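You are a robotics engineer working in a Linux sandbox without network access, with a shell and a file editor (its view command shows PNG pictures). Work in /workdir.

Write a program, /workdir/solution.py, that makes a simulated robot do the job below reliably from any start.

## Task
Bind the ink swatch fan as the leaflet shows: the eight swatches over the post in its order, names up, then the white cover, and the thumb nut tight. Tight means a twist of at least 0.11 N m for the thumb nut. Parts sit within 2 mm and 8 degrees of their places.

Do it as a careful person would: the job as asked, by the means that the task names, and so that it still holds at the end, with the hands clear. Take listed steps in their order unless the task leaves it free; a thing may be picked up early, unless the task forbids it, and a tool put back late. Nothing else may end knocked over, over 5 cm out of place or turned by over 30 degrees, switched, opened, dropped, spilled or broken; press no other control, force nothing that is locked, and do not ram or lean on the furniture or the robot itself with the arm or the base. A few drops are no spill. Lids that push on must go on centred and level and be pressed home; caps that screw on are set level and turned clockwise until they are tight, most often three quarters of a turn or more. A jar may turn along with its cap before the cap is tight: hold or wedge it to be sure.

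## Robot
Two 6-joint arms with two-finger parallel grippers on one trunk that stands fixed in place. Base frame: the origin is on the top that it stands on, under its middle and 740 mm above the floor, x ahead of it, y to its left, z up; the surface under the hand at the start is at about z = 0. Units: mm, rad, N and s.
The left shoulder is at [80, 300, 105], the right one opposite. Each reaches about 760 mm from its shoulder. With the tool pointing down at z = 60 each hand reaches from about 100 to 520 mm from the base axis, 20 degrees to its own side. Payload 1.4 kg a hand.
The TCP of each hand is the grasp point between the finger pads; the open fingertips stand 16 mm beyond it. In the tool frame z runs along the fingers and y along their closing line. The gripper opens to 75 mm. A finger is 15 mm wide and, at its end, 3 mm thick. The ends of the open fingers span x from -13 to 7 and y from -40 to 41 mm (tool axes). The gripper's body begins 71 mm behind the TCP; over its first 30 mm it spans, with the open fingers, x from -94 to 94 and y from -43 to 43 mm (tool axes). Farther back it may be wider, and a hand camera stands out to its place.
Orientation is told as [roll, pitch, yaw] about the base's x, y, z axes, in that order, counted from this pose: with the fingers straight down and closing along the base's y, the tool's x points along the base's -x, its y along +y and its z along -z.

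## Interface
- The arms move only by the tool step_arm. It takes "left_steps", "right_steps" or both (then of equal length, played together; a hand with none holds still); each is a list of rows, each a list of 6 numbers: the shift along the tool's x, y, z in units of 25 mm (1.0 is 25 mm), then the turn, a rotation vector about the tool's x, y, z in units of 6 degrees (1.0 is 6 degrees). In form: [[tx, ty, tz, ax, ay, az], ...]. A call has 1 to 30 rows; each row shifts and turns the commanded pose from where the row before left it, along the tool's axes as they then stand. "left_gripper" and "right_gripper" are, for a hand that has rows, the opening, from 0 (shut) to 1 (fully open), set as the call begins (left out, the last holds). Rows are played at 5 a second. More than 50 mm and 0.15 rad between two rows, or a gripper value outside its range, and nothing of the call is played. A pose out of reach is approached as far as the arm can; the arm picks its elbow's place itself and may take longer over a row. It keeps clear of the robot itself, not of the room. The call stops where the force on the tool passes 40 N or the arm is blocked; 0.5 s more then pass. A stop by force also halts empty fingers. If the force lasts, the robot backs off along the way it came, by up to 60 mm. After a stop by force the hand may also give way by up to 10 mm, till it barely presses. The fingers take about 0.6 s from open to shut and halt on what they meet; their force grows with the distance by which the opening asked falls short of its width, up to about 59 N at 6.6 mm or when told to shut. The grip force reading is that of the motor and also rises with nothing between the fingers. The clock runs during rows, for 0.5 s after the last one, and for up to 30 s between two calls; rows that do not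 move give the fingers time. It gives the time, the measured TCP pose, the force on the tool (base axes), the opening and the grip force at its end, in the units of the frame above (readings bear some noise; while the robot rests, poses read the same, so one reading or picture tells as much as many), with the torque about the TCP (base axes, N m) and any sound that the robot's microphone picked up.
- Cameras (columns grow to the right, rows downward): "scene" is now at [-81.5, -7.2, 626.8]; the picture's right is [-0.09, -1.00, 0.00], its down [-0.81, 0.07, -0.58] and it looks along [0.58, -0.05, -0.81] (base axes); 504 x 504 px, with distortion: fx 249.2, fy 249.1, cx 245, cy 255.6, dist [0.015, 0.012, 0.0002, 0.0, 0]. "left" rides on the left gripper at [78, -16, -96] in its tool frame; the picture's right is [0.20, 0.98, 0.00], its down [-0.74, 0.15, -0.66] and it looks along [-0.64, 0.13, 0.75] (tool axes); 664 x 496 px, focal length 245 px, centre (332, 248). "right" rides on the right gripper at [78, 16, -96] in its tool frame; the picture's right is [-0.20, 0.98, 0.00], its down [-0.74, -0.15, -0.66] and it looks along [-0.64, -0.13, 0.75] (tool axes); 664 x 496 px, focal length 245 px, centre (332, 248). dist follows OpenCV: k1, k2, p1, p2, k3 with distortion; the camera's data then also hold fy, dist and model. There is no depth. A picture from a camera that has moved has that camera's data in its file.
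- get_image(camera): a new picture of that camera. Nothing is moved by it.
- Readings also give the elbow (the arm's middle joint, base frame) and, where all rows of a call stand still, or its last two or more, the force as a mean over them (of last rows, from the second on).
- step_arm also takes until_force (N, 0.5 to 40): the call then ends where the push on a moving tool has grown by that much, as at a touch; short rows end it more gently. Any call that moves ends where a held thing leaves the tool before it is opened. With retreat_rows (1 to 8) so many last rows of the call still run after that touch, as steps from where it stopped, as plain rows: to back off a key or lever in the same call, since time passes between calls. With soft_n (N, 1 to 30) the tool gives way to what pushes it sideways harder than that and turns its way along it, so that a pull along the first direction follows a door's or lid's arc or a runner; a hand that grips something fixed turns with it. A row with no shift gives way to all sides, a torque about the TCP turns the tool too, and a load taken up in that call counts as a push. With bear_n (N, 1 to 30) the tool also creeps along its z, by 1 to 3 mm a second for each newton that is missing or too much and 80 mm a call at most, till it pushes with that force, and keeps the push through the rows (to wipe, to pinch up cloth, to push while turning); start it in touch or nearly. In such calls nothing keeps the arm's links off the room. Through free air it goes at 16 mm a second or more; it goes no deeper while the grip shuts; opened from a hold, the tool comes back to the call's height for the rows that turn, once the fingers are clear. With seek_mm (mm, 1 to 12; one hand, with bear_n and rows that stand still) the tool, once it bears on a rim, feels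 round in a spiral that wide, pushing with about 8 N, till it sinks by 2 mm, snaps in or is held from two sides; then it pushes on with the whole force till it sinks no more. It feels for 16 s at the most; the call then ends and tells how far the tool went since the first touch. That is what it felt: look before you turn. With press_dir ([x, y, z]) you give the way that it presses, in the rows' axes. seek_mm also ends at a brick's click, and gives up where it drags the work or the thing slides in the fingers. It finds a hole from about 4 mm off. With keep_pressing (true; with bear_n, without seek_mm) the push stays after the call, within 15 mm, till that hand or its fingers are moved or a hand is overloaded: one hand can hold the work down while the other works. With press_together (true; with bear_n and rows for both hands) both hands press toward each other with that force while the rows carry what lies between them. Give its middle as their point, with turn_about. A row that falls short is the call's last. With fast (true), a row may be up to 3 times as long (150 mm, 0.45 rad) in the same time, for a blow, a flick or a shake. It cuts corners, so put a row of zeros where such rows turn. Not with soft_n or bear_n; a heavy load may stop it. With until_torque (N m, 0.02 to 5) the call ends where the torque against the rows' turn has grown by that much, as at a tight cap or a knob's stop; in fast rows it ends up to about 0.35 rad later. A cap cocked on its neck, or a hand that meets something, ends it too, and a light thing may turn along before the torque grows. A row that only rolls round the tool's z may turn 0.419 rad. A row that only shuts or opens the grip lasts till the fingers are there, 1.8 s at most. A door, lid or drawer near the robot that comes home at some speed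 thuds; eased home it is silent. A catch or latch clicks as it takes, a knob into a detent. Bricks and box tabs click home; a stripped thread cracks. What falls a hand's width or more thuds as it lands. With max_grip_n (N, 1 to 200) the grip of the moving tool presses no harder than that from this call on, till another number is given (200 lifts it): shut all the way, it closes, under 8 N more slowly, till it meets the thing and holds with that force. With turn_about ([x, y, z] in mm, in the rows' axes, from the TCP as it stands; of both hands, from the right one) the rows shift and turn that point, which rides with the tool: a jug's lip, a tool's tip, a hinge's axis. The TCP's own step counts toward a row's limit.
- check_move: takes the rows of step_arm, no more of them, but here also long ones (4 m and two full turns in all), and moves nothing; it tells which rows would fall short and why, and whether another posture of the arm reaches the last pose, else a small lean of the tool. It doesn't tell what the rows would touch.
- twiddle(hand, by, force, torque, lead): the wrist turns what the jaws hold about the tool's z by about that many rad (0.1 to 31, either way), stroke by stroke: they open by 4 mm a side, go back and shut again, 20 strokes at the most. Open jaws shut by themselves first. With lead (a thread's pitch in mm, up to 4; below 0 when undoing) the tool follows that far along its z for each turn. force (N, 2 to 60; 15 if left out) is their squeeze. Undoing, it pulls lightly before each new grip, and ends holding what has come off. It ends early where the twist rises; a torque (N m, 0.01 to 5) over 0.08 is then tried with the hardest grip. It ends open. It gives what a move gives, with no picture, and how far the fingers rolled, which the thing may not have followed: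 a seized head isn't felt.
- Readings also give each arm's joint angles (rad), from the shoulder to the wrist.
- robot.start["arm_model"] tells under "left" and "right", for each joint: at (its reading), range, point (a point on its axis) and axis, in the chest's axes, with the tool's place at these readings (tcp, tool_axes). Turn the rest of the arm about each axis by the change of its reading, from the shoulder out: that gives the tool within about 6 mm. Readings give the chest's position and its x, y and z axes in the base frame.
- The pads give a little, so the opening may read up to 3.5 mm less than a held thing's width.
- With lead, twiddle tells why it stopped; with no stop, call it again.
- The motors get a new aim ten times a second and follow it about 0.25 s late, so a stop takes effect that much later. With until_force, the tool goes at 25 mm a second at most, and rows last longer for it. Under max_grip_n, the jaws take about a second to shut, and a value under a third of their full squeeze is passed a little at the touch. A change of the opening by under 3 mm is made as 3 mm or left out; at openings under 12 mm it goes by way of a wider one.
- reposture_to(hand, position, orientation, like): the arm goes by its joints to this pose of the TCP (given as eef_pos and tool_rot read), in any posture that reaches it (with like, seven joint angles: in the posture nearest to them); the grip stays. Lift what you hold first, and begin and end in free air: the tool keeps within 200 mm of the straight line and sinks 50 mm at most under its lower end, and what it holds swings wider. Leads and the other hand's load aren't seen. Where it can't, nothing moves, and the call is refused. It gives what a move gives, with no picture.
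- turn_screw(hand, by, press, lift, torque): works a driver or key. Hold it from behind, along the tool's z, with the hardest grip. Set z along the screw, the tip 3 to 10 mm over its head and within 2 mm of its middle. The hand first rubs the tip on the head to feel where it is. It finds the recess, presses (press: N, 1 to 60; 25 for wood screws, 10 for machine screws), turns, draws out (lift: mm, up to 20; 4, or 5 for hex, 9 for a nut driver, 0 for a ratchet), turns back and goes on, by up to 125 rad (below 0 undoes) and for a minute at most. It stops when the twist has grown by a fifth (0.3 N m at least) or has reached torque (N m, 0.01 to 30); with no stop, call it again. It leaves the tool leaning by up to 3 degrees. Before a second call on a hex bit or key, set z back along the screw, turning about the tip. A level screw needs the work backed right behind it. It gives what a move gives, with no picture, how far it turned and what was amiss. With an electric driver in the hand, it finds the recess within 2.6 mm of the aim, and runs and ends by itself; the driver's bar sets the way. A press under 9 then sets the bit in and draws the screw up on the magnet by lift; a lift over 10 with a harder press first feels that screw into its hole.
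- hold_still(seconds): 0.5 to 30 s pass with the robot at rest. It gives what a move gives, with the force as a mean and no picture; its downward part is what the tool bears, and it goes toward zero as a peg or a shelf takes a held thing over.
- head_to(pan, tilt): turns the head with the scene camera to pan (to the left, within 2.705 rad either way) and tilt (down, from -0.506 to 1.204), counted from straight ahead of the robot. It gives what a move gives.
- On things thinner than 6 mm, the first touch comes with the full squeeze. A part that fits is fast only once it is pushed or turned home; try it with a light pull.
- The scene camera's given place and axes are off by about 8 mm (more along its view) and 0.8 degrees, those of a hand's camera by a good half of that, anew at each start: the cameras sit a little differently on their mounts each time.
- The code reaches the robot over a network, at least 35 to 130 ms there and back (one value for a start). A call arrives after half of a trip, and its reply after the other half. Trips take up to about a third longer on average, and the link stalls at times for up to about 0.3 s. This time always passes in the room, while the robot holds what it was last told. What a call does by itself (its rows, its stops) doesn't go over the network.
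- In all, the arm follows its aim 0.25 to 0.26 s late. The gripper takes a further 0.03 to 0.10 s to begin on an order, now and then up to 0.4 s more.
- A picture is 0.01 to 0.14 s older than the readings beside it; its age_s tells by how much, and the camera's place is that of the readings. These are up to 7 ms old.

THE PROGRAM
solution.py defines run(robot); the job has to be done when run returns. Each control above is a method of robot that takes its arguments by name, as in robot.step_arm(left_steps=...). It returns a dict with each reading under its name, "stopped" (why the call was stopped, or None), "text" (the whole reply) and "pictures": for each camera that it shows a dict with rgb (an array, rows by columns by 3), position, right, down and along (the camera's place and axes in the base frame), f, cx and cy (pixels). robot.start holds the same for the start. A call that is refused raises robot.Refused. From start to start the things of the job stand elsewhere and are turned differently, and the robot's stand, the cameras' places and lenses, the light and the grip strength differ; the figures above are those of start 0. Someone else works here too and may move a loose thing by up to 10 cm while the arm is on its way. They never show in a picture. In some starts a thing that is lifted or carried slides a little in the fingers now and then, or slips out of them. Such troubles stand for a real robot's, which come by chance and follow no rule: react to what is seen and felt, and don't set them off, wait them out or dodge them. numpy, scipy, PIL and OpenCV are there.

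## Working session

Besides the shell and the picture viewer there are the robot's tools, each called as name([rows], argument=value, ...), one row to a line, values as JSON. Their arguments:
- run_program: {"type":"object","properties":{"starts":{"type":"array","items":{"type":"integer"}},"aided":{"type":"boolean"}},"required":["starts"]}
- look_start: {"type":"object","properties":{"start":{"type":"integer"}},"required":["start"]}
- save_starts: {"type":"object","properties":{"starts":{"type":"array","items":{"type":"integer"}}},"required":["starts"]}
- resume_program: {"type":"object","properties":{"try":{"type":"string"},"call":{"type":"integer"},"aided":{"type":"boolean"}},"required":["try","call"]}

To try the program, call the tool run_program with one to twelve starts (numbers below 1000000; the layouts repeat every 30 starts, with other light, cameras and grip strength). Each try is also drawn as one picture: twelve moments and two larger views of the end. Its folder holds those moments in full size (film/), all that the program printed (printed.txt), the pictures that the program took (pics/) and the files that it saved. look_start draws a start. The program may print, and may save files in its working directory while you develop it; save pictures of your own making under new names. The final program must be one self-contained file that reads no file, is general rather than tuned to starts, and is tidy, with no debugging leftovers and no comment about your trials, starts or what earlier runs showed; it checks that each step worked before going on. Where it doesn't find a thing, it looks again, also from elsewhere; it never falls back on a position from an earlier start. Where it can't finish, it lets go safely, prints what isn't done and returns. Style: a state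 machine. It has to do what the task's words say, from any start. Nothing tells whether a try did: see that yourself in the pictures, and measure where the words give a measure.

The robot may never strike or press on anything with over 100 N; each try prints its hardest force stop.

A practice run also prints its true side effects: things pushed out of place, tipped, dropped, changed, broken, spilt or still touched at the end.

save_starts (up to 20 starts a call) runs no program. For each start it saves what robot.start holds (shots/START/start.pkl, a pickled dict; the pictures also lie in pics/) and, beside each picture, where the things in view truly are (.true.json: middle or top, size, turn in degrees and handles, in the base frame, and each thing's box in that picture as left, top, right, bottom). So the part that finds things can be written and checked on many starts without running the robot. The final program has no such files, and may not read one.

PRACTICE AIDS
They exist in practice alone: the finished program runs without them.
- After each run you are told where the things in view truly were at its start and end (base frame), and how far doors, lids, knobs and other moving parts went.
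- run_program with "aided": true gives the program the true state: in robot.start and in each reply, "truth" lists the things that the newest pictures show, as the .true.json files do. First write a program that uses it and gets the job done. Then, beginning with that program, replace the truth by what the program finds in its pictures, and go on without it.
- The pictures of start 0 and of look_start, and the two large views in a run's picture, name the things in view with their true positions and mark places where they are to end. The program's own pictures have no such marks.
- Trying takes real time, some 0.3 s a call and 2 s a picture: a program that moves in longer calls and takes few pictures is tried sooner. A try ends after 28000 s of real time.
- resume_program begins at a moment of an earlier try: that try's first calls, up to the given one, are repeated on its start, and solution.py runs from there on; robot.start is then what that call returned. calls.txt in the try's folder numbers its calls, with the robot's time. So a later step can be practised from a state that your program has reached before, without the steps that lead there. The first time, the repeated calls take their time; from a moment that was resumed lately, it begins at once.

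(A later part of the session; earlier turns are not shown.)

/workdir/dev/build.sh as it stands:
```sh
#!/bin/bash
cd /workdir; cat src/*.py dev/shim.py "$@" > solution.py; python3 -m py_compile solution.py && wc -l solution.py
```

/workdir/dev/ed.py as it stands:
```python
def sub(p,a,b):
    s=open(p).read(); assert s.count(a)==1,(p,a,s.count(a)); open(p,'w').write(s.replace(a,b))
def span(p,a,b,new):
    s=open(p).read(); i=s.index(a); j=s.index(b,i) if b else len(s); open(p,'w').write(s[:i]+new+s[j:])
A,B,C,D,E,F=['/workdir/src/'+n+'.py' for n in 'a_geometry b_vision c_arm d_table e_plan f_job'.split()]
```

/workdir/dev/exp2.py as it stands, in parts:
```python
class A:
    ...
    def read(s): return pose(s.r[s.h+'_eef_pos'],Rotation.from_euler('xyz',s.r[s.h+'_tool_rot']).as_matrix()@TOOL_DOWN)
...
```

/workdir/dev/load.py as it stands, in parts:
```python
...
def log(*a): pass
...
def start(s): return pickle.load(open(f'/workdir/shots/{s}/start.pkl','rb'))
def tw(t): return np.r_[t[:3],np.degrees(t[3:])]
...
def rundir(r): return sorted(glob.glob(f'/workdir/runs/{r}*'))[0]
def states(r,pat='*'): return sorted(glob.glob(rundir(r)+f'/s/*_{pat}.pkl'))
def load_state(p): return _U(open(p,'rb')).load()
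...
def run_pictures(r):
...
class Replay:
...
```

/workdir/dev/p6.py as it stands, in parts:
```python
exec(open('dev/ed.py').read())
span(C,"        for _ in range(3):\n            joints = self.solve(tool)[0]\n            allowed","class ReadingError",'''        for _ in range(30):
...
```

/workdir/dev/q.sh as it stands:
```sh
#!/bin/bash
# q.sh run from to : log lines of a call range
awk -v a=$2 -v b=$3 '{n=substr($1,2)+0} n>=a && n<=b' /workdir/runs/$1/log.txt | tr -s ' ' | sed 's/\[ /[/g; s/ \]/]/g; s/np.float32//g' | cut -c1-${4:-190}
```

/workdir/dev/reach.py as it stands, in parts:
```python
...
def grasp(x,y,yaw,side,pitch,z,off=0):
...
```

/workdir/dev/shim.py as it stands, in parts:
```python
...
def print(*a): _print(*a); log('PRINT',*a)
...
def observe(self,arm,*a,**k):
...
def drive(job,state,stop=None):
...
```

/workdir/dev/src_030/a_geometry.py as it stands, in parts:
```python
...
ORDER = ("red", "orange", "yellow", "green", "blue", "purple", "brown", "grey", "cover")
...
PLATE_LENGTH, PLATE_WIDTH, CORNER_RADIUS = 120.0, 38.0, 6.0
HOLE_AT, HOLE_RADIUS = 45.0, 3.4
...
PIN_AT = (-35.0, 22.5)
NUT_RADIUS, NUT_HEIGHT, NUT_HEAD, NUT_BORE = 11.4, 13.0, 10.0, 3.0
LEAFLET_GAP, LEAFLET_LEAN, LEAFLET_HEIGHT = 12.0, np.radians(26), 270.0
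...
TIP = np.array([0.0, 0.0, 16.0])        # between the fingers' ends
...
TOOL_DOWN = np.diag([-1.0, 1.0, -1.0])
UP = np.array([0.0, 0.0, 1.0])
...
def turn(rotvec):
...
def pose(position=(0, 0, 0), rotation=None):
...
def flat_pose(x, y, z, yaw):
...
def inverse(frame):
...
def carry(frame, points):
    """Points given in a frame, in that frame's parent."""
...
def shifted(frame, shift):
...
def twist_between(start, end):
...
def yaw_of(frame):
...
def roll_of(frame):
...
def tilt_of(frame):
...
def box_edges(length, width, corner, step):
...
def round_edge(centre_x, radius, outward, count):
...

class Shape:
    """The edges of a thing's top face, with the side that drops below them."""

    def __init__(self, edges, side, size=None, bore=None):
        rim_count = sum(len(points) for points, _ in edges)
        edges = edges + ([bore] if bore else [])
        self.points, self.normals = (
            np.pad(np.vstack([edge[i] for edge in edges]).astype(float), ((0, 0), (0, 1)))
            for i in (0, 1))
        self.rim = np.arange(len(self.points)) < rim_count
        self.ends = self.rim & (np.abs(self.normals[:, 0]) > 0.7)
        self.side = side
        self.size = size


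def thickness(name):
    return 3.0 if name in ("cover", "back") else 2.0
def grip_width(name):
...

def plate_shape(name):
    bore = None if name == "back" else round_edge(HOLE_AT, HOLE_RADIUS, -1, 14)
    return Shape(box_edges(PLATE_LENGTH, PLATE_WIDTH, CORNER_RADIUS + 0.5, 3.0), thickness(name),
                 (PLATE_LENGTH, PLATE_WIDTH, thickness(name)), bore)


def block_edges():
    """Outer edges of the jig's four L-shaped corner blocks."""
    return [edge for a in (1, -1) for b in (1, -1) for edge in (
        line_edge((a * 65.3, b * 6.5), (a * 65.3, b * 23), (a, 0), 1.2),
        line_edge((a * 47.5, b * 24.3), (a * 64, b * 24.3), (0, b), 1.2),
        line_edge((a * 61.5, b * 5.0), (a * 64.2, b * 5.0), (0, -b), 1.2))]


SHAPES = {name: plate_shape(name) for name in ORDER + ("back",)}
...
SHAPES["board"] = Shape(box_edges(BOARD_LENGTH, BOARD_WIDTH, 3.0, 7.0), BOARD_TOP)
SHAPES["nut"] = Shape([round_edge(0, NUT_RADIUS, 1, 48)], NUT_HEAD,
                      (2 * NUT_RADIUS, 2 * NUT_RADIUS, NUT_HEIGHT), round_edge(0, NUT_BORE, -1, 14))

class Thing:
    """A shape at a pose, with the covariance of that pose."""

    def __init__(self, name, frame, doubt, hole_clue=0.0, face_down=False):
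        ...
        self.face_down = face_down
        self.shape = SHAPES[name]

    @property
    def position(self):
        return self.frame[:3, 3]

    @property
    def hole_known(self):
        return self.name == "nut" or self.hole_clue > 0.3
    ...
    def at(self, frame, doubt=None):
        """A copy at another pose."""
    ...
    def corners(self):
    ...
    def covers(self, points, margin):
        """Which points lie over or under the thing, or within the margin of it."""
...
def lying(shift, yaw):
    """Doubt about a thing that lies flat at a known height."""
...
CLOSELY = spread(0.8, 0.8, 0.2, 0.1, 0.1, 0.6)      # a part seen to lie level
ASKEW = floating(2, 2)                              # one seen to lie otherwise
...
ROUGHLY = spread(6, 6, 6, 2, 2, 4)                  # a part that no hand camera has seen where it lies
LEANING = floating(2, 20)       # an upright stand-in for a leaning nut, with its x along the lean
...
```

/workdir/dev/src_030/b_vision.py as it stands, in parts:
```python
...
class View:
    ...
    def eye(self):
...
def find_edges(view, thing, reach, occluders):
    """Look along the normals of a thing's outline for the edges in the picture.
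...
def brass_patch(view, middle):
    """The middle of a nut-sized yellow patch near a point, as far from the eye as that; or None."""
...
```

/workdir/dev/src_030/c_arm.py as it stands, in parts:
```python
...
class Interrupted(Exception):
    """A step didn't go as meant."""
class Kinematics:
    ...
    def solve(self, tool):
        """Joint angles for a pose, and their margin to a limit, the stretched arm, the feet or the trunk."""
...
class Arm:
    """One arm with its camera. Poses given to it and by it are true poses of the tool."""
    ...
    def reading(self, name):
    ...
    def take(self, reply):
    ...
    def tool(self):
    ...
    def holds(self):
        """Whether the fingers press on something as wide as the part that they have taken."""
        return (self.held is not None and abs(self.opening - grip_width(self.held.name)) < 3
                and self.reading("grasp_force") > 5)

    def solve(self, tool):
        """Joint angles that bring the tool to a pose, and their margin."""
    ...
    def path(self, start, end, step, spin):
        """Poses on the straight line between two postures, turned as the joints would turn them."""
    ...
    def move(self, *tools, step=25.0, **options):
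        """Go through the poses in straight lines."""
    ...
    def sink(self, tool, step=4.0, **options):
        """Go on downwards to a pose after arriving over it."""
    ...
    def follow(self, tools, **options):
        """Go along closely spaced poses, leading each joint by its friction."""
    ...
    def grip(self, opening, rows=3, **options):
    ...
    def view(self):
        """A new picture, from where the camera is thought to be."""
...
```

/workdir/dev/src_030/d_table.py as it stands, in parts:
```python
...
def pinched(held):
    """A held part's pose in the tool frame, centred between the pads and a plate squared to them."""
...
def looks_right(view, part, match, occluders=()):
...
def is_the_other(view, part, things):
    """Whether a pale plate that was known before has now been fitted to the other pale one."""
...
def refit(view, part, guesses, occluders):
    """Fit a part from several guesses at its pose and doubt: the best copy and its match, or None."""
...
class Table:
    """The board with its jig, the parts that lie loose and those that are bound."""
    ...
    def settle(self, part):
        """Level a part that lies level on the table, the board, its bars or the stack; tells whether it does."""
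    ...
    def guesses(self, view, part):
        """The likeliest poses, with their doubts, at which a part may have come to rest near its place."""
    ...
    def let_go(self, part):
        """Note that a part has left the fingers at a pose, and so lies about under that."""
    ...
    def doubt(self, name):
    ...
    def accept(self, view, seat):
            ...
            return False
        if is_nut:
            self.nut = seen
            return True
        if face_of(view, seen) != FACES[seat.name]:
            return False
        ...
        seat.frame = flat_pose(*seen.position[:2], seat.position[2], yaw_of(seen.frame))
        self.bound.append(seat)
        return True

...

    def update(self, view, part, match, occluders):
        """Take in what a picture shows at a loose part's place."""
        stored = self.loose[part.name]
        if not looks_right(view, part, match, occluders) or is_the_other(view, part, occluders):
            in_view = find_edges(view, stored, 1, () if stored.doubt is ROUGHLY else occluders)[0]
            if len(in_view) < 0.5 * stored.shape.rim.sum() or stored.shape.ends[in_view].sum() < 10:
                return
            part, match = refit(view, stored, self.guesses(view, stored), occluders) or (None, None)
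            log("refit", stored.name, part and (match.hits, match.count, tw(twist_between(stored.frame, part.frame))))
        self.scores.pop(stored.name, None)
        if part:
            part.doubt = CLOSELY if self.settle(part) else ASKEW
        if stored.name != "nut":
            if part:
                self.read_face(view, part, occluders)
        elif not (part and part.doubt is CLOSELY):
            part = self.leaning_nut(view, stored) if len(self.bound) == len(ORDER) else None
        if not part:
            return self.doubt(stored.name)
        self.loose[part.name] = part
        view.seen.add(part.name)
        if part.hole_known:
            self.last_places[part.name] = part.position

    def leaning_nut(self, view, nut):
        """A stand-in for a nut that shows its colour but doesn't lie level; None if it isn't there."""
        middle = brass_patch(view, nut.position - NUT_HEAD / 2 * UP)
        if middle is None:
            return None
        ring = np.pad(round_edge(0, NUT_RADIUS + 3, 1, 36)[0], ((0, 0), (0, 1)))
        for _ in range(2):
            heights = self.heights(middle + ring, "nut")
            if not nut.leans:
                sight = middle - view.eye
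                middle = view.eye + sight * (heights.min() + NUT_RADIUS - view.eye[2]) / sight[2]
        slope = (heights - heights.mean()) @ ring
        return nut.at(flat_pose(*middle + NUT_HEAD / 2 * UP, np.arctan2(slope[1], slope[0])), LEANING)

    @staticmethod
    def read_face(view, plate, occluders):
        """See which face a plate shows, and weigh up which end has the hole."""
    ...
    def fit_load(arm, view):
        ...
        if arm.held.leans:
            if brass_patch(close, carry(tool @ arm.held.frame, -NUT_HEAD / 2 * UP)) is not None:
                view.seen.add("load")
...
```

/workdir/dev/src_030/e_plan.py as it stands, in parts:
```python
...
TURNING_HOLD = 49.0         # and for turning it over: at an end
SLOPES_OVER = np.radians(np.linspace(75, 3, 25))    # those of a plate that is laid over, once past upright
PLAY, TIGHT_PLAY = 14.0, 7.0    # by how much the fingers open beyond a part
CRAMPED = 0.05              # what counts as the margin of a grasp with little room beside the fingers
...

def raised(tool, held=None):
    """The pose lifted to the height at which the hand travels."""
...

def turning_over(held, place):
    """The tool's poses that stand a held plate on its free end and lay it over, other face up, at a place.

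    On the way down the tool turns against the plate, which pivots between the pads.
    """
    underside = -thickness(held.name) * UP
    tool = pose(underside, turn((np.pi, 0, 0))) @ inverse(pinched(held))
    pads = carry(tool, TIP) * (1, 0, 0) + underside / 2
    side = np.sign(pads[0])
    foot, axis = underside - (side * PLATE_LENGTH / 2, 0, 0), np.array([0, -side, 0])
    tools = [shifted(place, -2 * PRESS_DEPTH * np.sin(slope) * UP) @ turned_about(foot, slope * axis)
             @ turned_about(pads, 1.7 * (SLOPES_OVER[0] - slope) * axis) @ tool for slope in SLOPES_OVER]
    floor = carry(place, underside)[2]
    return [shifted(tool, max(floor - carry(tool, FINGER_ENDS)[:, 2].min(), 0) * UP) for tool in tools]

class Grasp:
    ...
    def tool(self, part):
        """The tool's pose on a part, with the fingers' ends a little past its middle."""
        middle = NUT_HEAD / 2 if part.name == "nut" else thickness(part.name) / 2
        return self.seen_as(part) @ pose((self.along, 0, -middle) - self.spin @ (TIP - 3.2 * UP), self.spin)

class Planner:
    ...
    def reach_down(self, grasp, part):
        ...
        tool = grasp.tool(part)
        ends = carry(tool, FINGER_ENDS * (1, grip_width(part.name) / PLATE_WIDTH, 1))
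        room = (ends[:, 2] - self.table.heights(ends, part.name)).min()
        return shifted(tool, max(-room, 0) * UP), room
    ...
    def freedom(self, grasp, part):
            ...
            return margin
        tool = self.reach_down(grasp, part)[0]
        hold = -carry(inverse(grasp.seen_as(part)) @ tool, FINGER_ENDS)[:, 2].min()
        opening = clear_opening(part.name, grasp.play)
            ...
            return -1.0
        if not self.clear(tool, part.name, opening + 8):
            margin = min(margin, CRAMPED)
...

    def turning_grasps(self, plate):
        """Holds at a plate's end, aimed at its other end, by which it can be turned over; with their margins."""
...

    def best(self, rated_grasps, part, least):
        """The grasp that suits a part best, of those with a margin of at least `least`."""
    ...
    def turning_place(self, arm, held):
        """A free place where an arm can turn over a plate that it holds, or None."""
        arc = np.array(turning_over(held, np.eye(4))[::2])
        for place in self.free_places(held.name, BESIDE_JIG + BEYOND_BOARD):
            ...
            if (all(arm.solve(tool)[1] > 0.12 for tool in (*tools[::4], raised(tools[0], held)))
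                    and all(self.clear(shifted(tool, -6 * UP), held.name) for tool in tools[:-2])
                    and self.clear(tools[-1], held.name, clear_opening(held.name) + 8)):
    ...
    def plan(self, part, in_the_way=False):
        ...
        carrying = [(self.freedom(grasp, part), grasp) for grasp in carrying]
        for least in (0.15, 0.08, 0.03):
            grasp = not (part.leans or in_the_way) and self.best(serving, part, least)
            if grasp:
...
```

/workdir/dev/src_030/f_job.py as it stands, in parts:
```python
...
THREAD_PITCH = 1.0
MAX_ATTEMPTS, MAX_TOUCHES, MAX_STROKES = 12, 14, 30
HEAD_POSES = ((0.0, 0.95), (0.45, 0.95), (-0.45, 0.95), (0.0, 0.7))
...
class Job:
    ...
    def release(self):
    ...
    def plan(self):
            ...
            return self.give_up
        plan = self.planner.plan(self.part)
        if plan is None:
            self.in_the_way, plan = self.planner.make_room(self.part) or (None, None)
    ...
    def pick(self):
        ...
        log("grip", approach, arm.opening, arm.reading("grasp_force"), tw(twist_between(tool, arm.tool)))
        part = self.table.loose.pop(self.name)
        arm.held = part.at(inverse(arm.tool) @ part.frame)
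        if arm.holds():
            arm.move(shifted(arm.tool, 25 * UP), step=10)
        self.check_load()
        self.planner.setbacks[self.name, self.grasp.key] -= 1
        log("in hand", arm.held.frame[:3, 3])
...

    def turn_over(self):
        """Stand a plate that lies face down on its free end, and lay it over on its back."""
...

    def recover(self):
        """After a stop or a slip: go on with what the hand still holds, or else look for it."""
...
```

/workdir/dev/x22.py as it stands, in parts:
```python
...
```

```bash
cd /workdir; cat > /tmp/e.py <<'E'
exec(open('dev/ed.py').read())
sub(A,"NUT_RADIUS, NUT_HEIGHT, NUT_HEAD, NUT_BORE = 11.4, 13.0, 10.0, 3.0","NUT_RADIUS, NUT_HEIGHT, NUT_HEAD, NUT_COLLAR, NUT_BORE = 11.4, 13.0, 10.0, 8.0, 3.0")
span(A,"class Shape:","def thickness",'''class Shape:
    """The edges of a thing as seen from above: its rim, with the side that drops below it, and inner ones."""

    def __init__(self, edges, side, size=None, inner=(), rim_depth=0.0):
        rim_count = sum(len(points) for points, _ in edges)
        self.points, self.normals = (
            np.pad(np.vstack([edge[i] for edge in (*edges, *inner)]).astype(float), ((0, 0), (0, 1)))
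            for i in (0, 1))
        self.points[:rim_count, 2] = -rim_depth
        self.rim = np.arange(len(self.points)) < rim_count
        self.ends = self.rim & (np.abs(self.normals[:, 0]) > 0.7)
        self.side, self.size = side, size
        self.middle = -(rim_depth + side / 2) * UP


''')
span(A,"def plate_shape","def block_edges",'''def plate_shape(name):
    hole = [] if name == "back" else [round_edge(HOLE_AT, HOLE_RADIUS, -1, 14)]
    return Shape(box_edges(PLATE_LENGTH, PLATE_WIDTH, CORNER_RADIUS + 0.5, 3.0), thickness(name),
                 (PLATE_LENGTH, PLATE_WIDTH, thickness(name)), hole)


def nut_shape(collar_up):
    inner = [round_edge(0, NUT_BORE, -1, 14)] + [round_edge(0, NUT_COLLAR, 1, 32)] * collar_up
    return Shape([round_edge(0, NUT_RADIUS, 1, 48)], NUT_HEAD, (2 * NUT_RADIUS, 2 * NUT_RADIUS, NUT_HEIGHT),
                 inner, (NUT_HEIGHT - NUT_HEAD) * collar_up)


''')
span(A,'SHAPES["nut"] =',"\n\nclass Thing",'SHAPES["nut"], SHAPES["overturned nut"] = nut_shape(False), nut_shape(True)\n')
sub(A,'''        self.shape = SHAPES[name]

''','''
    @property
    def shape(self):
        return SHAPES["overturned nut" if self.name == "nut" and self.face_down else self.name]

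''')
sub(A,'''    @property
    def hole_known(self):''','''    @property
    def middle(self):
        return carry(self.frame, self.shape.middle)

    @property
    def hole_known(self):''')
sub(C,'''        """Whether the fingers press on something as wide as the part that they have taken."""
        return (self.held is not None and abs(self.opening - grip_width(self.held.name)) < 3
                and self.reading("grasp_force") > 5)''','''        """Whether the fingers press on something as wide as the part that they have taken, even if aslant."""
        return (self.held is not None and -7 < self.opening - grip_width(self.held.name) < 3
                and self.reading("grasp_force") > 5)''')
span(D,"    def update(","    @staticmethod\n    def read_face",'''    def update(self, view, part, match, occluders):
        """Take in what a picture shows at a loose part's place."""
        stored, fit = self.loose[part.name], (part, match)
        if not looks_right(view, part, match, occluders) or is_the_other(view, part, occluders):
            in_view = find_edges(view, stored, 1, () if stored.doubt is ROUGHLY else occluders)[0]
            if len(in_view) < 0.5 * stored.shape.rim.sum() or stored.shape.ends[in_view].sum() < 10:
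                return
            fit = refit(view, stored, self.guesses(view, stored), occluders)
            log("refit", stored.name, fit and (fit[1].hits, fit[1].count, tw(twist_between(stored.frame, fit[0].frame))))
        self.scores.pop(stored.name, None)
        part = self.read_nut(view, stored, fit, occluders) if stored.name == "nut" else fit and fit[0]
        if not part:
            return self.doubt(stored.name)
        if part.name != "nut":
            part.doubt = CLOSELY if self.settle(part) else ASKEW
            self.read_face(view, part, occluders)
        self.loose[part.name] = part
        view.seen.add(part.name)
        if part.hole_known:
            self.last_places[part.name] = part.position

    def read_nut(self, view, stored, fit, occluders):
        """The nut whichever way up it lies, or a stand-in if it doesn't lie level; None if it isn't there."""
        if not (fit and fit[1].agreement > 0.9):
            other = Thing("nut", stored.frame, ROUGHLY, face_down=not stored.face_down)
            fits = filter(None, [fit, refit(view, other, self.guesses(view, other), occluders)])
            fit = max(fits, key=lambda fit: fit[1].hits - 12 * fit[0].face_down, default=None)
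            log("nut face", fit and (fit[0].face_down, fit[1].hits))
        if fit and self.settle(fit[0]):
            return fit[0].at(fit[0].frame, CLOSELY)
        middle = brass_patch(view, stored.middle) if len(self.bound) == len(ORDER) else None
        if middle is None:
            return None
        ring = np.pad(round_edge(0, NUT_RADIUS + 3, 1, 36)[0], ((0, 0), (0, 1)))
        for _ in range(2):
            heights = self.heights(middle + ring, "nut")
            if not stored.leans:
                sight = middle - view.eye
                middle = view.eye + sight * (heights.min() + NUT_RADIUS - view.eye[2]) / sight[2]
        slope = (heights - heights.mean()) @ ring
        # With nothing to lean on, it stands on its rim and has to be turned.
        nut = Thing("nut", flat_pose(*middle, np.arctan2(slope[1], slope[0])), LEANING, face_down=not slope.any())
        return nut.at(shifted(nut.frame, -nut.shape.middle))

''')
sub(D,"brass_patch(close, carry(tool @ arm.held.frame, -NUT_HEAD / 2 * UP))","brass_patch(close, carry(tool, arm.held.middle))")
sub(D,'''        if is_nut:
            self.nut = seen
            return True''','''        if is_nut:
            self.loose.pop("nut", None)
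            self.nut = seen
            return True''')
sub(D,'''        self.bound.append(seat)
''','''        self.loose.pop(seat.name, None)
        self.bound.append(seat)
''')
sub(E,'''PLAY, TIGHT_PLAY =''','''SWING = np.radians(36)      # of the tool to either side, to turn the nut over
PLAY, TIGHT_PLAY =''')
sub(E,'''def turning_over(held, place):
    """The tool's poses that stand a held plate''','''def turning_over(held, place):
    return (swinging_back if held.name == "nut" else laying_over)(held, place)


def swinging_back(held, place):
    """The tool's poses that stand a held nut on its rim at a place, and then swing back about its middle."""
    middle = pose(carry(pinched(held), held.shape.middle))
    standing = shifted(place, (NUT_RADIUS + 1 - NUT_HEIGHT) * UP)
    return [standing @ pose(rotation=turn((0, pitch, 0)) @ TOOL_DOWN) @ inverse(middle)
            for pitch in np.linspace(SWING, -0.7 * SWING, 13)]


def laying_over(held, place):
    """The tool's poses that stand a held plate''')
sub(E,'''        middle = NUT_HEAD / 2 if part.name == "nut" else thickness(part.name) / 2
        return self.seen_as(part) @ pose((self.along, 0, -middle) - self.spin @ (TIP - 3.2 * UP), self.spin)''',
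'''        aim = part.shape.middle + (self.along, 0, 0)
        return self.seen_as(part) @ pose(aim - self.spin @ (TIP - 3.2 * UP), self.spin)''')
sub(E,'''        ends = carry(tool, FINGER_ENDS * (1, grip_width(part.name) / PLATE_WIDTH, 1))
''','''        ends = finger_ends(tool, part.name)
''')
sub(E,'''def raised(tool, held=None):''','''def finger_ends(tool, name):
    return carry(tool, FINGER_ENDS * (1, grip_width(name) / PLATE_WIDTH, 1))


def raised(tool, held=None):''')
span(E,"        tool = self.reach_down(grasp, part)[0]\n        hold =","        if not self.clear(tool, part.name, opening + 8)",'''        tool, stack = self.reach_down(grasp, part)[0], self.table.top
        ends, opening = finger_ends(tool, part.name), clear_opening(part.name, grasp.play)
        too_shallow = carry(inverse(grasp.seen_as(part)), ends)[:, 2].min() > part.shape.middle[2]
        takes_stack = (stack.covers(ends, 3) & (ends[:, 2] < stack.position[2] + 2)).any()
        if too_shallow or takes_stack or not self.clear(tool, part.name, opening):
            return -1.0
''')
span(E,"    def turning_grasps","    def best(",'''    def turning_grasps(self, part):
        """Holds by which a part can be turned over, with their margins: a plate's are at an end, aimed at the other."""
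        if part.name == "nut":
            return [(0.15, Grasp(arm, yaw, -SWING, 0)) for arm in self.arms for yaw in ALL_ROUND]
        grasps = [Grasp(arm, yaw, PITCHES[-1], -np.cos(yaw) * TURNING_HOLD) for arm in self.arms for yaw in (0, np.pi)]
        return [(0.15, grasp) for grasp in grasps
                if self.turning_place(grasp.arm, part.at(inverse(grasp.tool(part)) @ part.frame)) is not None]

''')
sub(E,'''can turn over a plate that it holds, or None."""
        arc = np.array(turning_over(held, np.eye(4))[::2])''','''can turn over a part that it holds, or None."""
        arc = np.array(turning_over(held, np.eye(4))[::2])
        spare = (3 if held.name == "nut" else 6) * UP''')
sub(E,"shifted(tool, -6 * UP), held.name)","shifted(tool, -spare), held.name)")
sub(E,'''            grasp = not (part.leans or in_the_way) and self.best(serving, part, least)''','''            grasp = direct and self.best(serving, part, least)''')
sub(E,'''        for least in (0.15, 0.08, 0.03):''','''        direct = not in_the_way and (part.face_down or not part.leans)
        for least in (0.15, 0.08, 0.03):''')
sub(F,"MAX_ATTEMPTS, MAX_TOUCHES, MAX_STROKES = 12, 14, 30","MAX_ATTEMPTS, MAX_TOUCHES, MAX_STROKES = 20, 14, 30")
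sub(F,'''        plan = self.planner.plan(self.part)
''','''        if np.abs(self.part.corners() - self.planner.seat(self.name).corners()).max() < 3 and not self.part.face_down:
            return self.confirm
        plan = self.planner.plan(self.part)
''')
sub(F,'''        arm.held = part.at(inverse(arm.tool) @ part.frame)
''','''        if self.name != "nut" and 0.8 < arm.opening < 6:
            arm.held = part.at(inverse(arm.tool) @ self.grasp.seen_as(part))
            self.face = np.sign(arm.tool[:3, 1] @ part.frame[:3, 2])
            return self.topple
        arm.held = part.at(inverse(arm.tool) @ part.frame)
''')
open('/tmp/ok','w')
E
python3 /tmp/e.py; python3 dev/x22.py 030_start98 70 73 | cut -c1-220; python3 - <<'E'
import pickle,glob,numpy as np
w=[]
for f in glob.glob('/workdir/runs/030_start*/log.pkl'):
    s,calls,fix=pickle.load(open(f,'rb'))
    for n,kw,r in calls:
        for side in('left','right'):
            if kw.get(side+'_gripper')==0 and r[side+'_width']<15: w.append((r[side+'_width'],r[side+'_grasp_force']))
w=np.array(w); print(len(w)); print(sorted(map(tuple,w.tolist()))[::8]); print(sorted(map(tuple,w.tolist()))[-16:])
E
```

```text
70 right 13 [220.6, 36.1, 92.7] [0.003, -0.414, 0.965] [1.3, 2.8, 1.1] [88.0, -239.0, 365.0] ["right joints allow a turn about the tool's z of: [1.92, -2.269]"]
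71 right 3 [211.3, 14.3, 93.5] [-0.004, -0.443, 1.148] [0.9, 3.1, 0.8] [76.0, -267.0, 368.8] ["right joints allow a turn about the tool's z of: [2.094, -2.094]"]
72 right 3 [211.3, 14.2, 93.5] [-0.005, -0.442, 1.154] [0.7, 1.8, -0.3] [76.0, -267.0, 368.8] ["right joints allow a turn about the tool's z of: [2.094, -2.094]"]
73 right 4 [211.4, 14.2, 93.5] [-0.005, -0.442, 1.154] [0.2, 1.5, 0.0] [76.0, -267.0, 368.8] ["right joints allow a turn about the tool's z of: [2.094, -2.094]"]
189
[(0.0, 0.0), (0.0, 0.0), (0.0, 0.1), (0.0, 1.6), (0.0, 3.0), (0.0, 3.5), (0.0, 4.3), (0.0, 5.7), (0.0, 9.1), (0.0, 16.6), (0.0, 20.5), (0.0, 21.1), (0.0, 22.3), (0.0, 23.8), (0.0, 39.7), (0.0, 40.1), (0.0, 40.5), (0.0, 42.0), (0.0, 44.0), (0.0, 44.6), (0.3, 0.1), (1.0, 0.1), (1.8, 25.6), (4.5, 25.1)]
[(1.6, 24.9), (1.6, 25.1), (1.8, 25.1), (1.8, 25.6), (4.3, 23.1), (4.3, 23.4), (4.3, 27.3), (4.3, 27.4), (4.4, 24.7), (4.4, 24.9), (4.5, 24.6), (4.5, 25.1), (4.5, 25.7), (4.5, 26.0), (4.6, 24.2), (4.6, 24.8)]
```

```bash
cd /workdir; cat > /tmp/e.py <<'E'
exec(open('dev/ed.py').read())
sub(F,'''        part = self.table.loose.pop(self.name)
        if self.name != "nut" and 0.8 < arm.opening < 6:
            arm.held = part.at(inverse(arm.tool) @ self.grasp.seen_as(part))
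            self.face = np.sign(arm.tool[:3, 1] @ part.frame[:3, 2])
            return self.topple
''','''        if self.name != "nut" and abs(arm.opening - thickness(self.name)) < 1.2:
            return self.topple
        part = self.table.loose.pop(self.name)
''')
span(F,"    def turn_over(self):","    def recover(self):",'''    def topple(self):
        """A plate that lay aslant has come upright between the pads: stand it on the board and tip it on its back."""
        arm, part = self.arm, self.table.loose.pop(self.name)
        back = np.sign(arm.tool[:3, 1] @ part.frame[:3, 2]) * (1 if part.face_down else -1)
        arm.held = part.at(inverse(arm.tool) @ self.grasp.seen_as(part))
        place = self.planner.place_for(arm)
        if place is None:
            raise Interrupted(f"there is no room to lay the {self.name} part down")
        standing = setting_down(arm.held, place) @ pose((0, -back * PLATE_WIDTH / 2, 0))
        self.travel(arm, shifted(standing, 12 * UP))
        self.table.let_go(Thing(self.name, place, ROUGHLY, part.hole_clue))
        arm.held = None
        self.table.observe(arm)
        arm.sink(standing)
        arm.grip(DRAGGING_OPENING)
        arm.move(shifted(standing, 22 * UP), shifted(standing @ pose((0, 25 * back, 0)), 45 * UP), step=5)
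        log("toppled", place[:3, 3], back)
        return self.locate

    def turn_over(self):
        """Stand a part that lies face down on its end or rim, and lay it over on its back."""
        arm = self.arm
        place = self.planner.turning_place(arm, arm.held)
        if place is None:
            return self.set_aside
        standing = shifted(turning_over(arm.held, place)[0], 18 * UP)
        self.travel(arm, standing, via=arm.path(arm.joints, arm.solve(standing)[0], 90, 0.3))
        self.check_load()
        tools = turning_over(arm.held, place)
        arm.sink(tools[0], max_grip_n=PIVOTING_FORCE)
        log("standing", place[:3, 3], round(np.degrees(yaw_of(place))), tw(twist_between(tools[0], arm.tool)), arm.reading("ft_force"), arm.reading("grasp_force"), arm.joints)
        self.table.let_go(Thing(self.name, place, ROUGHLY, arm.held.hole_clue))
        arm.held = None
        if self.name == "nut":
            # It waits between the opened fingers while they swing back to take it for the rest of the turn.
            arm.grip(clear_opening("nut", TIGHT_PLAY))
            arm.follow([shifted(tool, -3 * UP) for tool in tools])
            arm.grip(0, rows=7)
            log("second hold", arm.opening, tw(twist_between(tools[-1], arm.tool)))
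            tools.reverse()
        arm.follow(tools)
        log("laid over", tw(twist_between(tools[-1], arm.tool)), arm.reading("ft_force"), arm.opening)
        self.release()
        self.table.observe(arm)
        log("turned", self.part and (self.part.known, self.part.face_down), self.part and tw(twist_between(place, self.part.frame)))
        return self.locate

''')
E
python3 /tmp/e.py; grep -n "NUT_HEAD\|leaning_nut\|\.shape = " src/*.py dev/load.py dev/shim.py; cat dev/t_plan.py | head -30; cat dev/t_replay.py | head -30; ls runs/030_start118/s | tail -42 | head -12; ls runs/030_start96/s | head -30; ls runs/030_start101/s | grep -E "^1[78]"
```

```text
src/a_geometry.py:32:NUT_RADIUS, NUT_HEIGHT, NUT_HEAD, NUT_COLLAR, NUT_BORE = 11.4, 13.0, 10.0, 8.0, 3.0
src/a_geometry.py:190:    return Shape([round_edge(0, NUT_RADIUS, 1, 48)], NUT_HEAD, (2 * NUT_RADIUS, 2 * NUT_RADIUS, NUT_HEIGHT),
src/a_geometry.py:191:                 inner, (NUT_HEIGHT - NUT_HEAD) * collar_up)
exec(open('dev/truefit.py').read().split("if __name__")[0])
seen=set()
for s in range(30):
    b=tuple(truth(s)['back']['centre'][:2])
    if b in seen: continue
    seen.add(b); st=start(s)
    class Fake: start=st
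    arms=[Arm(Fake,h) for h in('left','right')]; tb=true_things(s); tb.rests=dict(tb.loose); P=Planner(tb,arms); o=[]; t0=time.time()
    th=[f'{m:.2f}' for m,g in P.threading_grasps('red')]
    for n in ORDER:
        r=P.plan(tb.loose[n])
        if r is None: o.append(n+' NONE')
        else:
            g,pl=r; o.append(f"{n[:3]}:{g.arm.side[0]}{np.degrees(g.pitch):.0f}/{g.along:.0f}"+('' if pl is None else f"→({pl[0,3]-b[0]:.0f},{pl[1,3]-b[1]:.0f},{np.degrees(yaw_of(pl)):.0f}){np.degrees(P.plan(tb.loose[n].at(pl))[0].pitch):.0f}"))
        tb.bound.append(P.seat(n)); del tb.loose[n]
    print(b,th,*o,round(time.time()-t0,1))
# replays every state of a run against its recorded replies; usage: t_replay.py run... 
exec(open('/workdir/dev/load.py').read())
class Diverged(Exception): pass
class Tape:
    class Refused(Exception): pass
    def __init__(s,r,n): s.r,s.n=r,n; s.calls,s.files=run_pictures(r)
    def __getattr__(s,name):
        def f(**kw):
            if s.n>=len(s.calls) or s.calls[s.n][0]!=name: raise Diverged(f'{s.n}: {name}')
            s.n+=1
            if name=='get_image':
                if kw['camera'] not in s.calls[s.n-1][2]['pictures']: raise Diverged(f'{s.n}: camera')
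                return Replay(s.r,s.n).get_image(**kw)
            return s.calls[s.n-1][2]
        return f
def upgrade(j):
    if not j.table: return
    t=j.table
    if not hasattr(t,'fixtures'): t.place_jig(t.jig)
    if j.grasp and not hasattr(j.grasp,'play'): j.grasp.play=14.0
    for th in [t.back,t.nut,*t.bound,*t.loose.values()]+[a.held for a in j.arms]:
        if th is not None and 'hole_known' in th.__dict__: th.hole_clue=1.0*th.__dict__.pop('hole_known')
    if not hasattr(j.planner,'setbacks'): j.planner.setbacks=collections.Counter()
    if j.grasp and not hasattr(j.grasp,'key'): j.grasp.key=0
def sequence(r):
    out=[]
    for l in open(rundir(r)+'/log.txt'):
        w=l.split()
        if len(w)>3 and w[2]=='STATE': out.append((int(w[0][1:]),w[3]))
    return out
464_plan.pkl
467_locate.pkl
467_pick.pkl
467_plan.pkl
471_locate.pkl
471_pick.pkl
471_plan.pkl
475_locate.pkl
475_pick.pkl
475_plan.pkl
484_deliver.pkl
484_lay_out.pkl
000_survey.pkl
004_calibrate.pkl
013_locate.pkl
013_pick.pkl
013_plan.pkl
021_deliver.pkl
021_thread.pkl
026_recover.pkl
029_confirm.pkl
030_locate.pkl
030_pick.pkl
030_plan.pkl
038_deliver.pkl
038_lay_out.pkl
041_recover.pkl
044_locate.pkl
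046_pick.pkl
046_plan.pkl
054_recover.pkl
057_locate.pkl
063_search.pkl
087_locate.pkl
087_search.pkl
112_locate.pkl
112_search.pkl
137_locate.pkl
137_search.pkl
162_locate.pkl
162_search.pkl
187_locate.pkl
172_locate.pkl
176_pick.pkl
176_plan.pkl
182_recover.pkl
185_locate.pkl
187_drag.pkl
187_plan.pkl
```

```bash
cd /workdir; (python3 dev/t_plan.py > /tmp/plan_now.txt; diff <(sed 's/ [0-9.]*$//' /tmp/plan_before.txt) <(sed 's/ [0-9.]*$//' /tmp/plan_now.txt) | cut -c1-260 | head) & cat > dev/x43.py <<'E'
exec(open('/workdir/dev/load.py').read())
def log(*a): print('  ',*a)
def at(r,pk,n):
    job=load_state(rundir(r)+'/s/'+pk); calls,files=run_pictures(r); side=calls[n-1][1]['camera']; arm=job.arms[side=='right']
    k=max(i for i in range(n-1) if calls[i][0]=='step_arm'); arm.take(calls[k][2]); arm.robot=Replay(r,n); return job,arm
def show(p):
    if p is None: return None
    g,pl=p; return g.arm.side,np.degrees(g.key[1:3]).round(),g.key[3:],None if pl is None else (pl[:3,3],np.degrees(yaw_of(pl)).round())
if __name__=='__main__':
    r='030_start118'
    for pk,n in (('464_pick.pkl',466),('467_pick.pkl',470),('490_pick.pkl',494),('495_pick.pkl',499),('504_pick.pkl',511)):
        job,arm=at(r,pk,n); v=job.table.observe(arm); p=job.part; t=time.time()
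        print(n,p.position,p.face_down,p.leans,show(job.planner.plan(p)),round(time.time()-t,1))
    g,_=job.planner.plan(p); held=p.at(inverse(job.planner.reach_down(g,p)[0])@p.frame); pl=job.planner.turning_place(g.arm,held); print(pl[:3,3],np.degrees(yaw_of(pl)),held.middle)
    for t in turning_over(held,pl)[::3]: print(carry(t,FINGER_ENDS)[:,2].min(),carry(t,held.middle),np.degrees(tilt_of(t@held.frame)),g.arm.solve(t)[1])
    for r,pk in (('030_start114','110_plan.pkl'),('030_start114','048_plan.pkl'),('030_start98','079_plan.pkl'),('030_start96','046_plan.pkl'),('030_start101','176_plan.pkl')):
        job=load_state(rundir(r)+'/s/'+pk); print(r,pk,np.degrees(roll_of(job.part.frame)).round(),show(job.planner.plan(job.part)))
E
python3 dev/x43.py; wait
```

```text
   refit nut None
   nut face None
   brass 0.58 388 [332.34 117.62  17.58]
466 [330.   118.18  29.4 ] True True ('left', array([  0., -36.]), (0, 14.0, False), None) 0.2
   refit nut (38, 62, array([-1.37, -0.52, -3.4 ,  0.  ,  0.  ,  0.56]))
   nut face (False, 38)
470 [328.62 117.66  23.  ] False False ('left', array([0., 0.]), (0, 14.0, False), None) 0.7
   refit nut None
   nut face (True, 70)
494 [292.12  61.63  23.  ] True False ('left', array([150., -36.]), (0, 14.0, False), None) 1.0
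   refit nut (39, 62, array([-6.09, -1.49, -3.4 , -0.  , -0.  ,  0.33]))
   nut face (True, 69)
499 [292.64  61.99  23.  ] True False ('left', array([  0., -36.]), (0, 14.0, False), None) 1.0
   refit nut None
   nut face None
   brass 0.73 382 [288.25  62.66  20.75]
511 [288.25  62.66  28.75] True True ('left', array([  0., -36.]), (0, 14.0, False), None) 0.2
[291.27  56.28  23.  ] -150.0425030332568 [-0.   0.  12.8]
17.342447558371795 [291.27  56.28  22.4 ] 72.0 0.6206663091713256
17.92198475747156 [291.27  56.28  22.4 ] 56.69999999999999 0.5633914999602441
18.818946797332398 [291.27  56.28  22.4 ] 41.39999999999999 0.42792117120664575
18.044146454348873 [291.27  56.28  22.4 ] 26.099999999999998 0.2839595847439007
16.524098391153245 [291.27  56.28  22.4 ] 10.799999999999955 0.11822594365165351
030_start114 110_plan.pkl 0.0 ('left', array([180.,   0.]), (-35, 14.0, False), (array([174.65,  56.81,  12.  ]), np.float64(90.0)))
030_start114 048_plan.pkl -0.0 ('left', array([180.,  -8.]), (40.0, 14.0, False), None)
030_start98 079_plan.pkl -25.0 ('left', array([180., -15.]), (35, 14.0, True), (array([200.54,   9.13,  12.  ]), np.float64(91.0)))
030_start96 046_plan.pkl -22.0 ('left', array([0., 0.]), (-49, 14.0, True), (array([287.05,   4.06,  12.  ]), np.float64(-150.0)))
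030_start101 176_plan.pkl -26.0 ('right', array([0., 0.]), (49, 14.0, True), (array([189.61, -67.88,  12.  ]), np.float64(90.0)))
2c2
< (270.0, -40.0) ['0.26', '0.42', '0.55', '0.62', '0.68'] red:l0/40 ora:r-15/-35→(-80,0,90)0 yel:r0/0→(-90,0,135)0 gre:l0/-20→(-80,0,90)0 blu:r0/0→(-80,0,90)0 pur:l0/0→(-90,0,180)0 bro:r0/0→(-90,0,135)0 gre:r-29/0→(-80,0,90)0 cov:l0/40
---
> (270.0, -40.0) ['0.26', '0.42', '0.55', '0.62', '0.68'] red:l0/40 ora:r-15/-35→(-80,0,90)0 yel:r0/0→(-90,0,135)0 gre:l0/-20→(-80,0,90)0 blu:r0/0→(-80,0,90)0 pur:l0/0→(-90,0,-150)0 bro:r0/0→(-90,0,135)0 gre:r-29/0→(-80,0,90)0 cov:l0/40
8c8
< (270.0, 10.0) ['0.34', '0.46', '0.57', '0.68', '0.75'] red:l0/40 ora:r-29/-49→(-80,0,90)0 yel:r0/-20→(-90,0,135)0 gre:l0/-49→(-80,0,90)0 blu:l0/40 pur:l0/0→(-90,0,180)0 bro:l-29/40 gre:l15/35→(-90,0,165)0 cov:l0/40
---
> (270.0, 10.0) ['0.34', '0.46', '0.57', '0.68', '0.75'] red:l0/40 ora:r-29/-49→(-80,0,90)0 yel:r0/-20→(-90,0,135)0 gre:l0/-49→(-80,0,90)0 blu:l0/40 pur:l0/0→(-90,0,-150)0 bro:l-29/40 gre:l0/20→(-90,0,-150)0 cov:l0/40
```

```bash
cd /workdir; cat > /tmp/e.py <<'E'
exec(open('dev/ed.py').read())
span(D,"        if not (fit and fit[1].agreement > 0.9):","        if fit and self.settle(fit[0]):",'''        if not (fit and fit[1].agreement > 0.9):
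            # Seen aslant, the nut's rims lie close together: try it a little nearer and farther, too.
            frame, _ = next(self.guesses(view, stored), (stored.frame, None))
            away = (frame[:3, 3] - view.eye) * (1, 1, 0)
            guesses = [(shifted(frame, by * away / np.linalg.norm(away)), lying(2, 1)) for by in (0, 3, -3, 6, -6, 9)]
            fits = [fit] + [refit(view, Thing("nut", frame, ROUGHLY, face_down=face_down), guesses, occluders)
                            for face_down in (False, True)]
            fit = max(filter(None, fits), key=lambda fit: fit[1].hits - 12 * fit[0].face_down, default=None)
            log("nut face", fit and (fit[0].face_down, fit[1].hits))
''')
sub(D,'''        nut = Thing("nut", flat_pose(*middle, np.arctan2(slope[1], slope[0])), LEANING, face_down=not slope.any())
''','''        on_rim = not (slope.any() or np.ptp(self.heights(middle + 1.5 * ring, "nut")))
        nut = Thing("nut", flat_pose(*middle, np.arctan2(slope[1], slope[0])), LEANING, face_down=on_rim)
''')
sub(F,"shifted(tool, -3 * UP) for tool in tools","shifted(tool, -2 * UP) for tool in tools")
E
python3 /tmp/e.py; cat > dev/x44.py <<'E'
exec(open('/workdir/dev/x43.py').read().split("if __name__")[0])
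def log(*a): L.append(a)
def sweep(r):
    global L
    calls,files=run_pictures(r); pks=[p for p in states(r,'pick') if load_state(p).name=='nut']
    for p in pks:
        n0=int(os.path.basename(p)[:3]); n=min(k for k in files if k>n0)
        job,arm=at(r,os.path.basename(p),n); L=[]; t=time.time(); v=job.table.observe(arm); q=job.part
        print(r,n,q.position,'down' if q.face_down else '','leans' if q.leans else '','' if 'nut' in v.seen else 'UNSEEN',[a[1] for a in L if a[0]=='nut face'],round(time.time()-t,1))
for r in sys.argv[1:]: sweep(r)
E
python3 dev/x44.py 030_start118 030_start105 030_start92 030_start93 030_start95 030_start108 030_start119 030_start91; cat dev/x5.py | head -20
```

```text
030_start118 443 [304.63  38.1   23.  ]    [] 0.1
030_start118 466 [333.69 117.39  23.  ] down   [(True, 74)] 1.2
030_start118 470 [328.62 117.66  23.  ]    [(False, 38)] 1.2
030_start118 474 [333.56 117.74  23.  ] down   [(True, 62)] 1.2
030_start118 478 [328.08 117.72  23.95]  leans  [None] 1.2
030_start118 494 [292.09  61.6   23.  ] down   [(True, 70)] 1.2
030_start118 499 [292.68  61.94  23.  ] down   [(True, 75)] 1.0
030_start118 503 [292.6   62.74  23.  ] down   [(True, 69)] 1.2
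030_start118 507 [292.47  62.08  23.  ] down   [(True, 63)] 0.9
030_start118 523 [292.25  59.96  23.  ] down   [(True, 76)] 0.9
030_start118 539 [292.49  58.5   23.  ] down   [(True, 78)] 1.1
030_start105 421 [ 472.31 -166.13   18.14]  leans  [None] 1.0
030_start105 437 [238.25  64.65  23.  ]   UNSEEN [None] 1.3
030_start105 451 [238.2  -32.29  23.  ]    [] 0.1
030_start105 468 [276.19  36.62  23.  ]    [(False, 53)] 0.7
030_start92 475 [ 419.5  -220.71   23.  ]    [] 0.2
030_start92 497 [240.12  17.08  23.  ]    [] 0.1
030_start93 408 [ 340.17 -224.51   23.  ]   UNSEEN [None] 1.1
030_start93 413 [ 392.26 -192.93   23.  ]    [] 0.1
030_start93 432 [249.16  63.28  23.  ]    [] 0.3
030_start95 432 [ 239.16 -197.53   23.  ]    [] 0.1
030_start95 447 [ 238.99 -197.93   23.  ]    [] 0.1
030_start95 463 [201.81 119.95  23.  ]    [(False, 52)] 1.2
030_start95 466 [201.58 119.6   23.  ]    [] 0.3
030_start108 404 [ 494.04 -280.52   23.  ]    [(False, 49)] 0.8
030_start108 424 [287.29 -35.92  23.  ]    [(False, 52)] 1.0
030_start108 428 [287.51 -35.83  23.  ]    [] 0.1
030_start119 459 [213.46  31.76  23.  ]    [] 0.1
030_start91 444 [ 315.62 -332.97   23.  ]    [] 0.1
030_start91 460 [ 313.55 -310.58   23.  ]    [] 0.1
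exec(open('/workdir/dev/t_multi.py').read().split("if __name__")[0])
for r in sys.argv[1].split(','):
    FIX={f[5]:f for f in pickle.load(open(rundir(r)+'/log.pkl','rb'))[2]}
    t0=time.time(); N=0; sh=[]
    for n,state,table,arm in cases(r):
        table.place_jig(table.jig); N+=1
        held=arm.held and arm.held.frame.copy()
        v=table.observe(arm); d=v.debug
        diff=carry(v.carrier,TIP)-carry(nudge(arm.read_pose,FIX[n][2]),TIP); s=d['total'][0]/max(d['total'][1],80); sh.append(s)
        if (np.linalg.norm(diff)>1.3 and state in('thread','lower','regrip','confirm')) or s<0.62 or (arm.held and 'load' not in v.seen): print(r[9:],n,state,diff.round(1),line(v)[:110],getattr(v,'load_match',''),flush=True)
    print(r,N,round(time.time()-t0),'share',np.percentile(sh,[5,25,50,75]))
```

```bash
cd /workdir; dev/q.sh 030_start105 436 438 120; dev/q.sh 030_start93 407 409 120; cat > dev/e_nutflip.py <<'E'
def experiment(robot):
    job=Job(robot); state=drive(job,job.survey,lambda j,s:s==j.locate)
    job.table.bound=[job.table.back]*9
    on_rim=int(abs(robot.start['left_eef_pos'][2])*10)%2
    real,read,follow=SHAPES['overturned nut'],Table.read_nut,Arm.follow
    def fake(self,*a):
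        SHAPES['overturned nut']=real; n=read(self,*a); SHAPES['overturned nut']=SHAPES['nut']
        if n and not n.leans: n.face_down=True
        return n
    SHAPES['overturned nut']=SHAPES['nut']; Table.read_nut=fake
    if job.part: job.part.face_down=True
    state=drive(job,state,lambda j,s:s==j.turn_over)
    if not state: return
    Table.read_nut=read; release=job.release
    def rel(): SHAPES['overturned nut']=real; Arm.follow=follow; release()
    job.release=rel
    if on_rim: Arm.follow=lambda *a,**k:None
    log('FAKE FLIP on_rim',on_rim)
    state=job.step(state); del job.release; SHAPES['overturned nut']=real; Arm.follow=follow
    job.attempts['nut']=12
    state=drive(job,state,lambda j,s:s==j.thread)
    print('reached',state and state.__name__,'rim',on_rim)
E
dev/build.sh dev/e_nutflip.py
```

```text
[437 749s] refit nut None
[437 749s] brass 0.02 262 [235.2 50.03 25.22]
[437 749s] see l [0.9 -0.4 -0.7 -0. 0.3 0.] n2 [199 279] boa40/40 blo20/28 bar65/80 cov67/69 nut7/62 
[438 751s] STATE locate nut
[408 722s] refit nut None
[408 722s] brass 0.01 235 [354.27 -228. 22.25]
[408 722s] see r [-0.6 2.4 1.7 0.4 -0.1 -0.1] n2 [102 169] boa49/49 bar48/58 nut5/62 
[409 724s] STATE locate nut
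2265 solution.py
```

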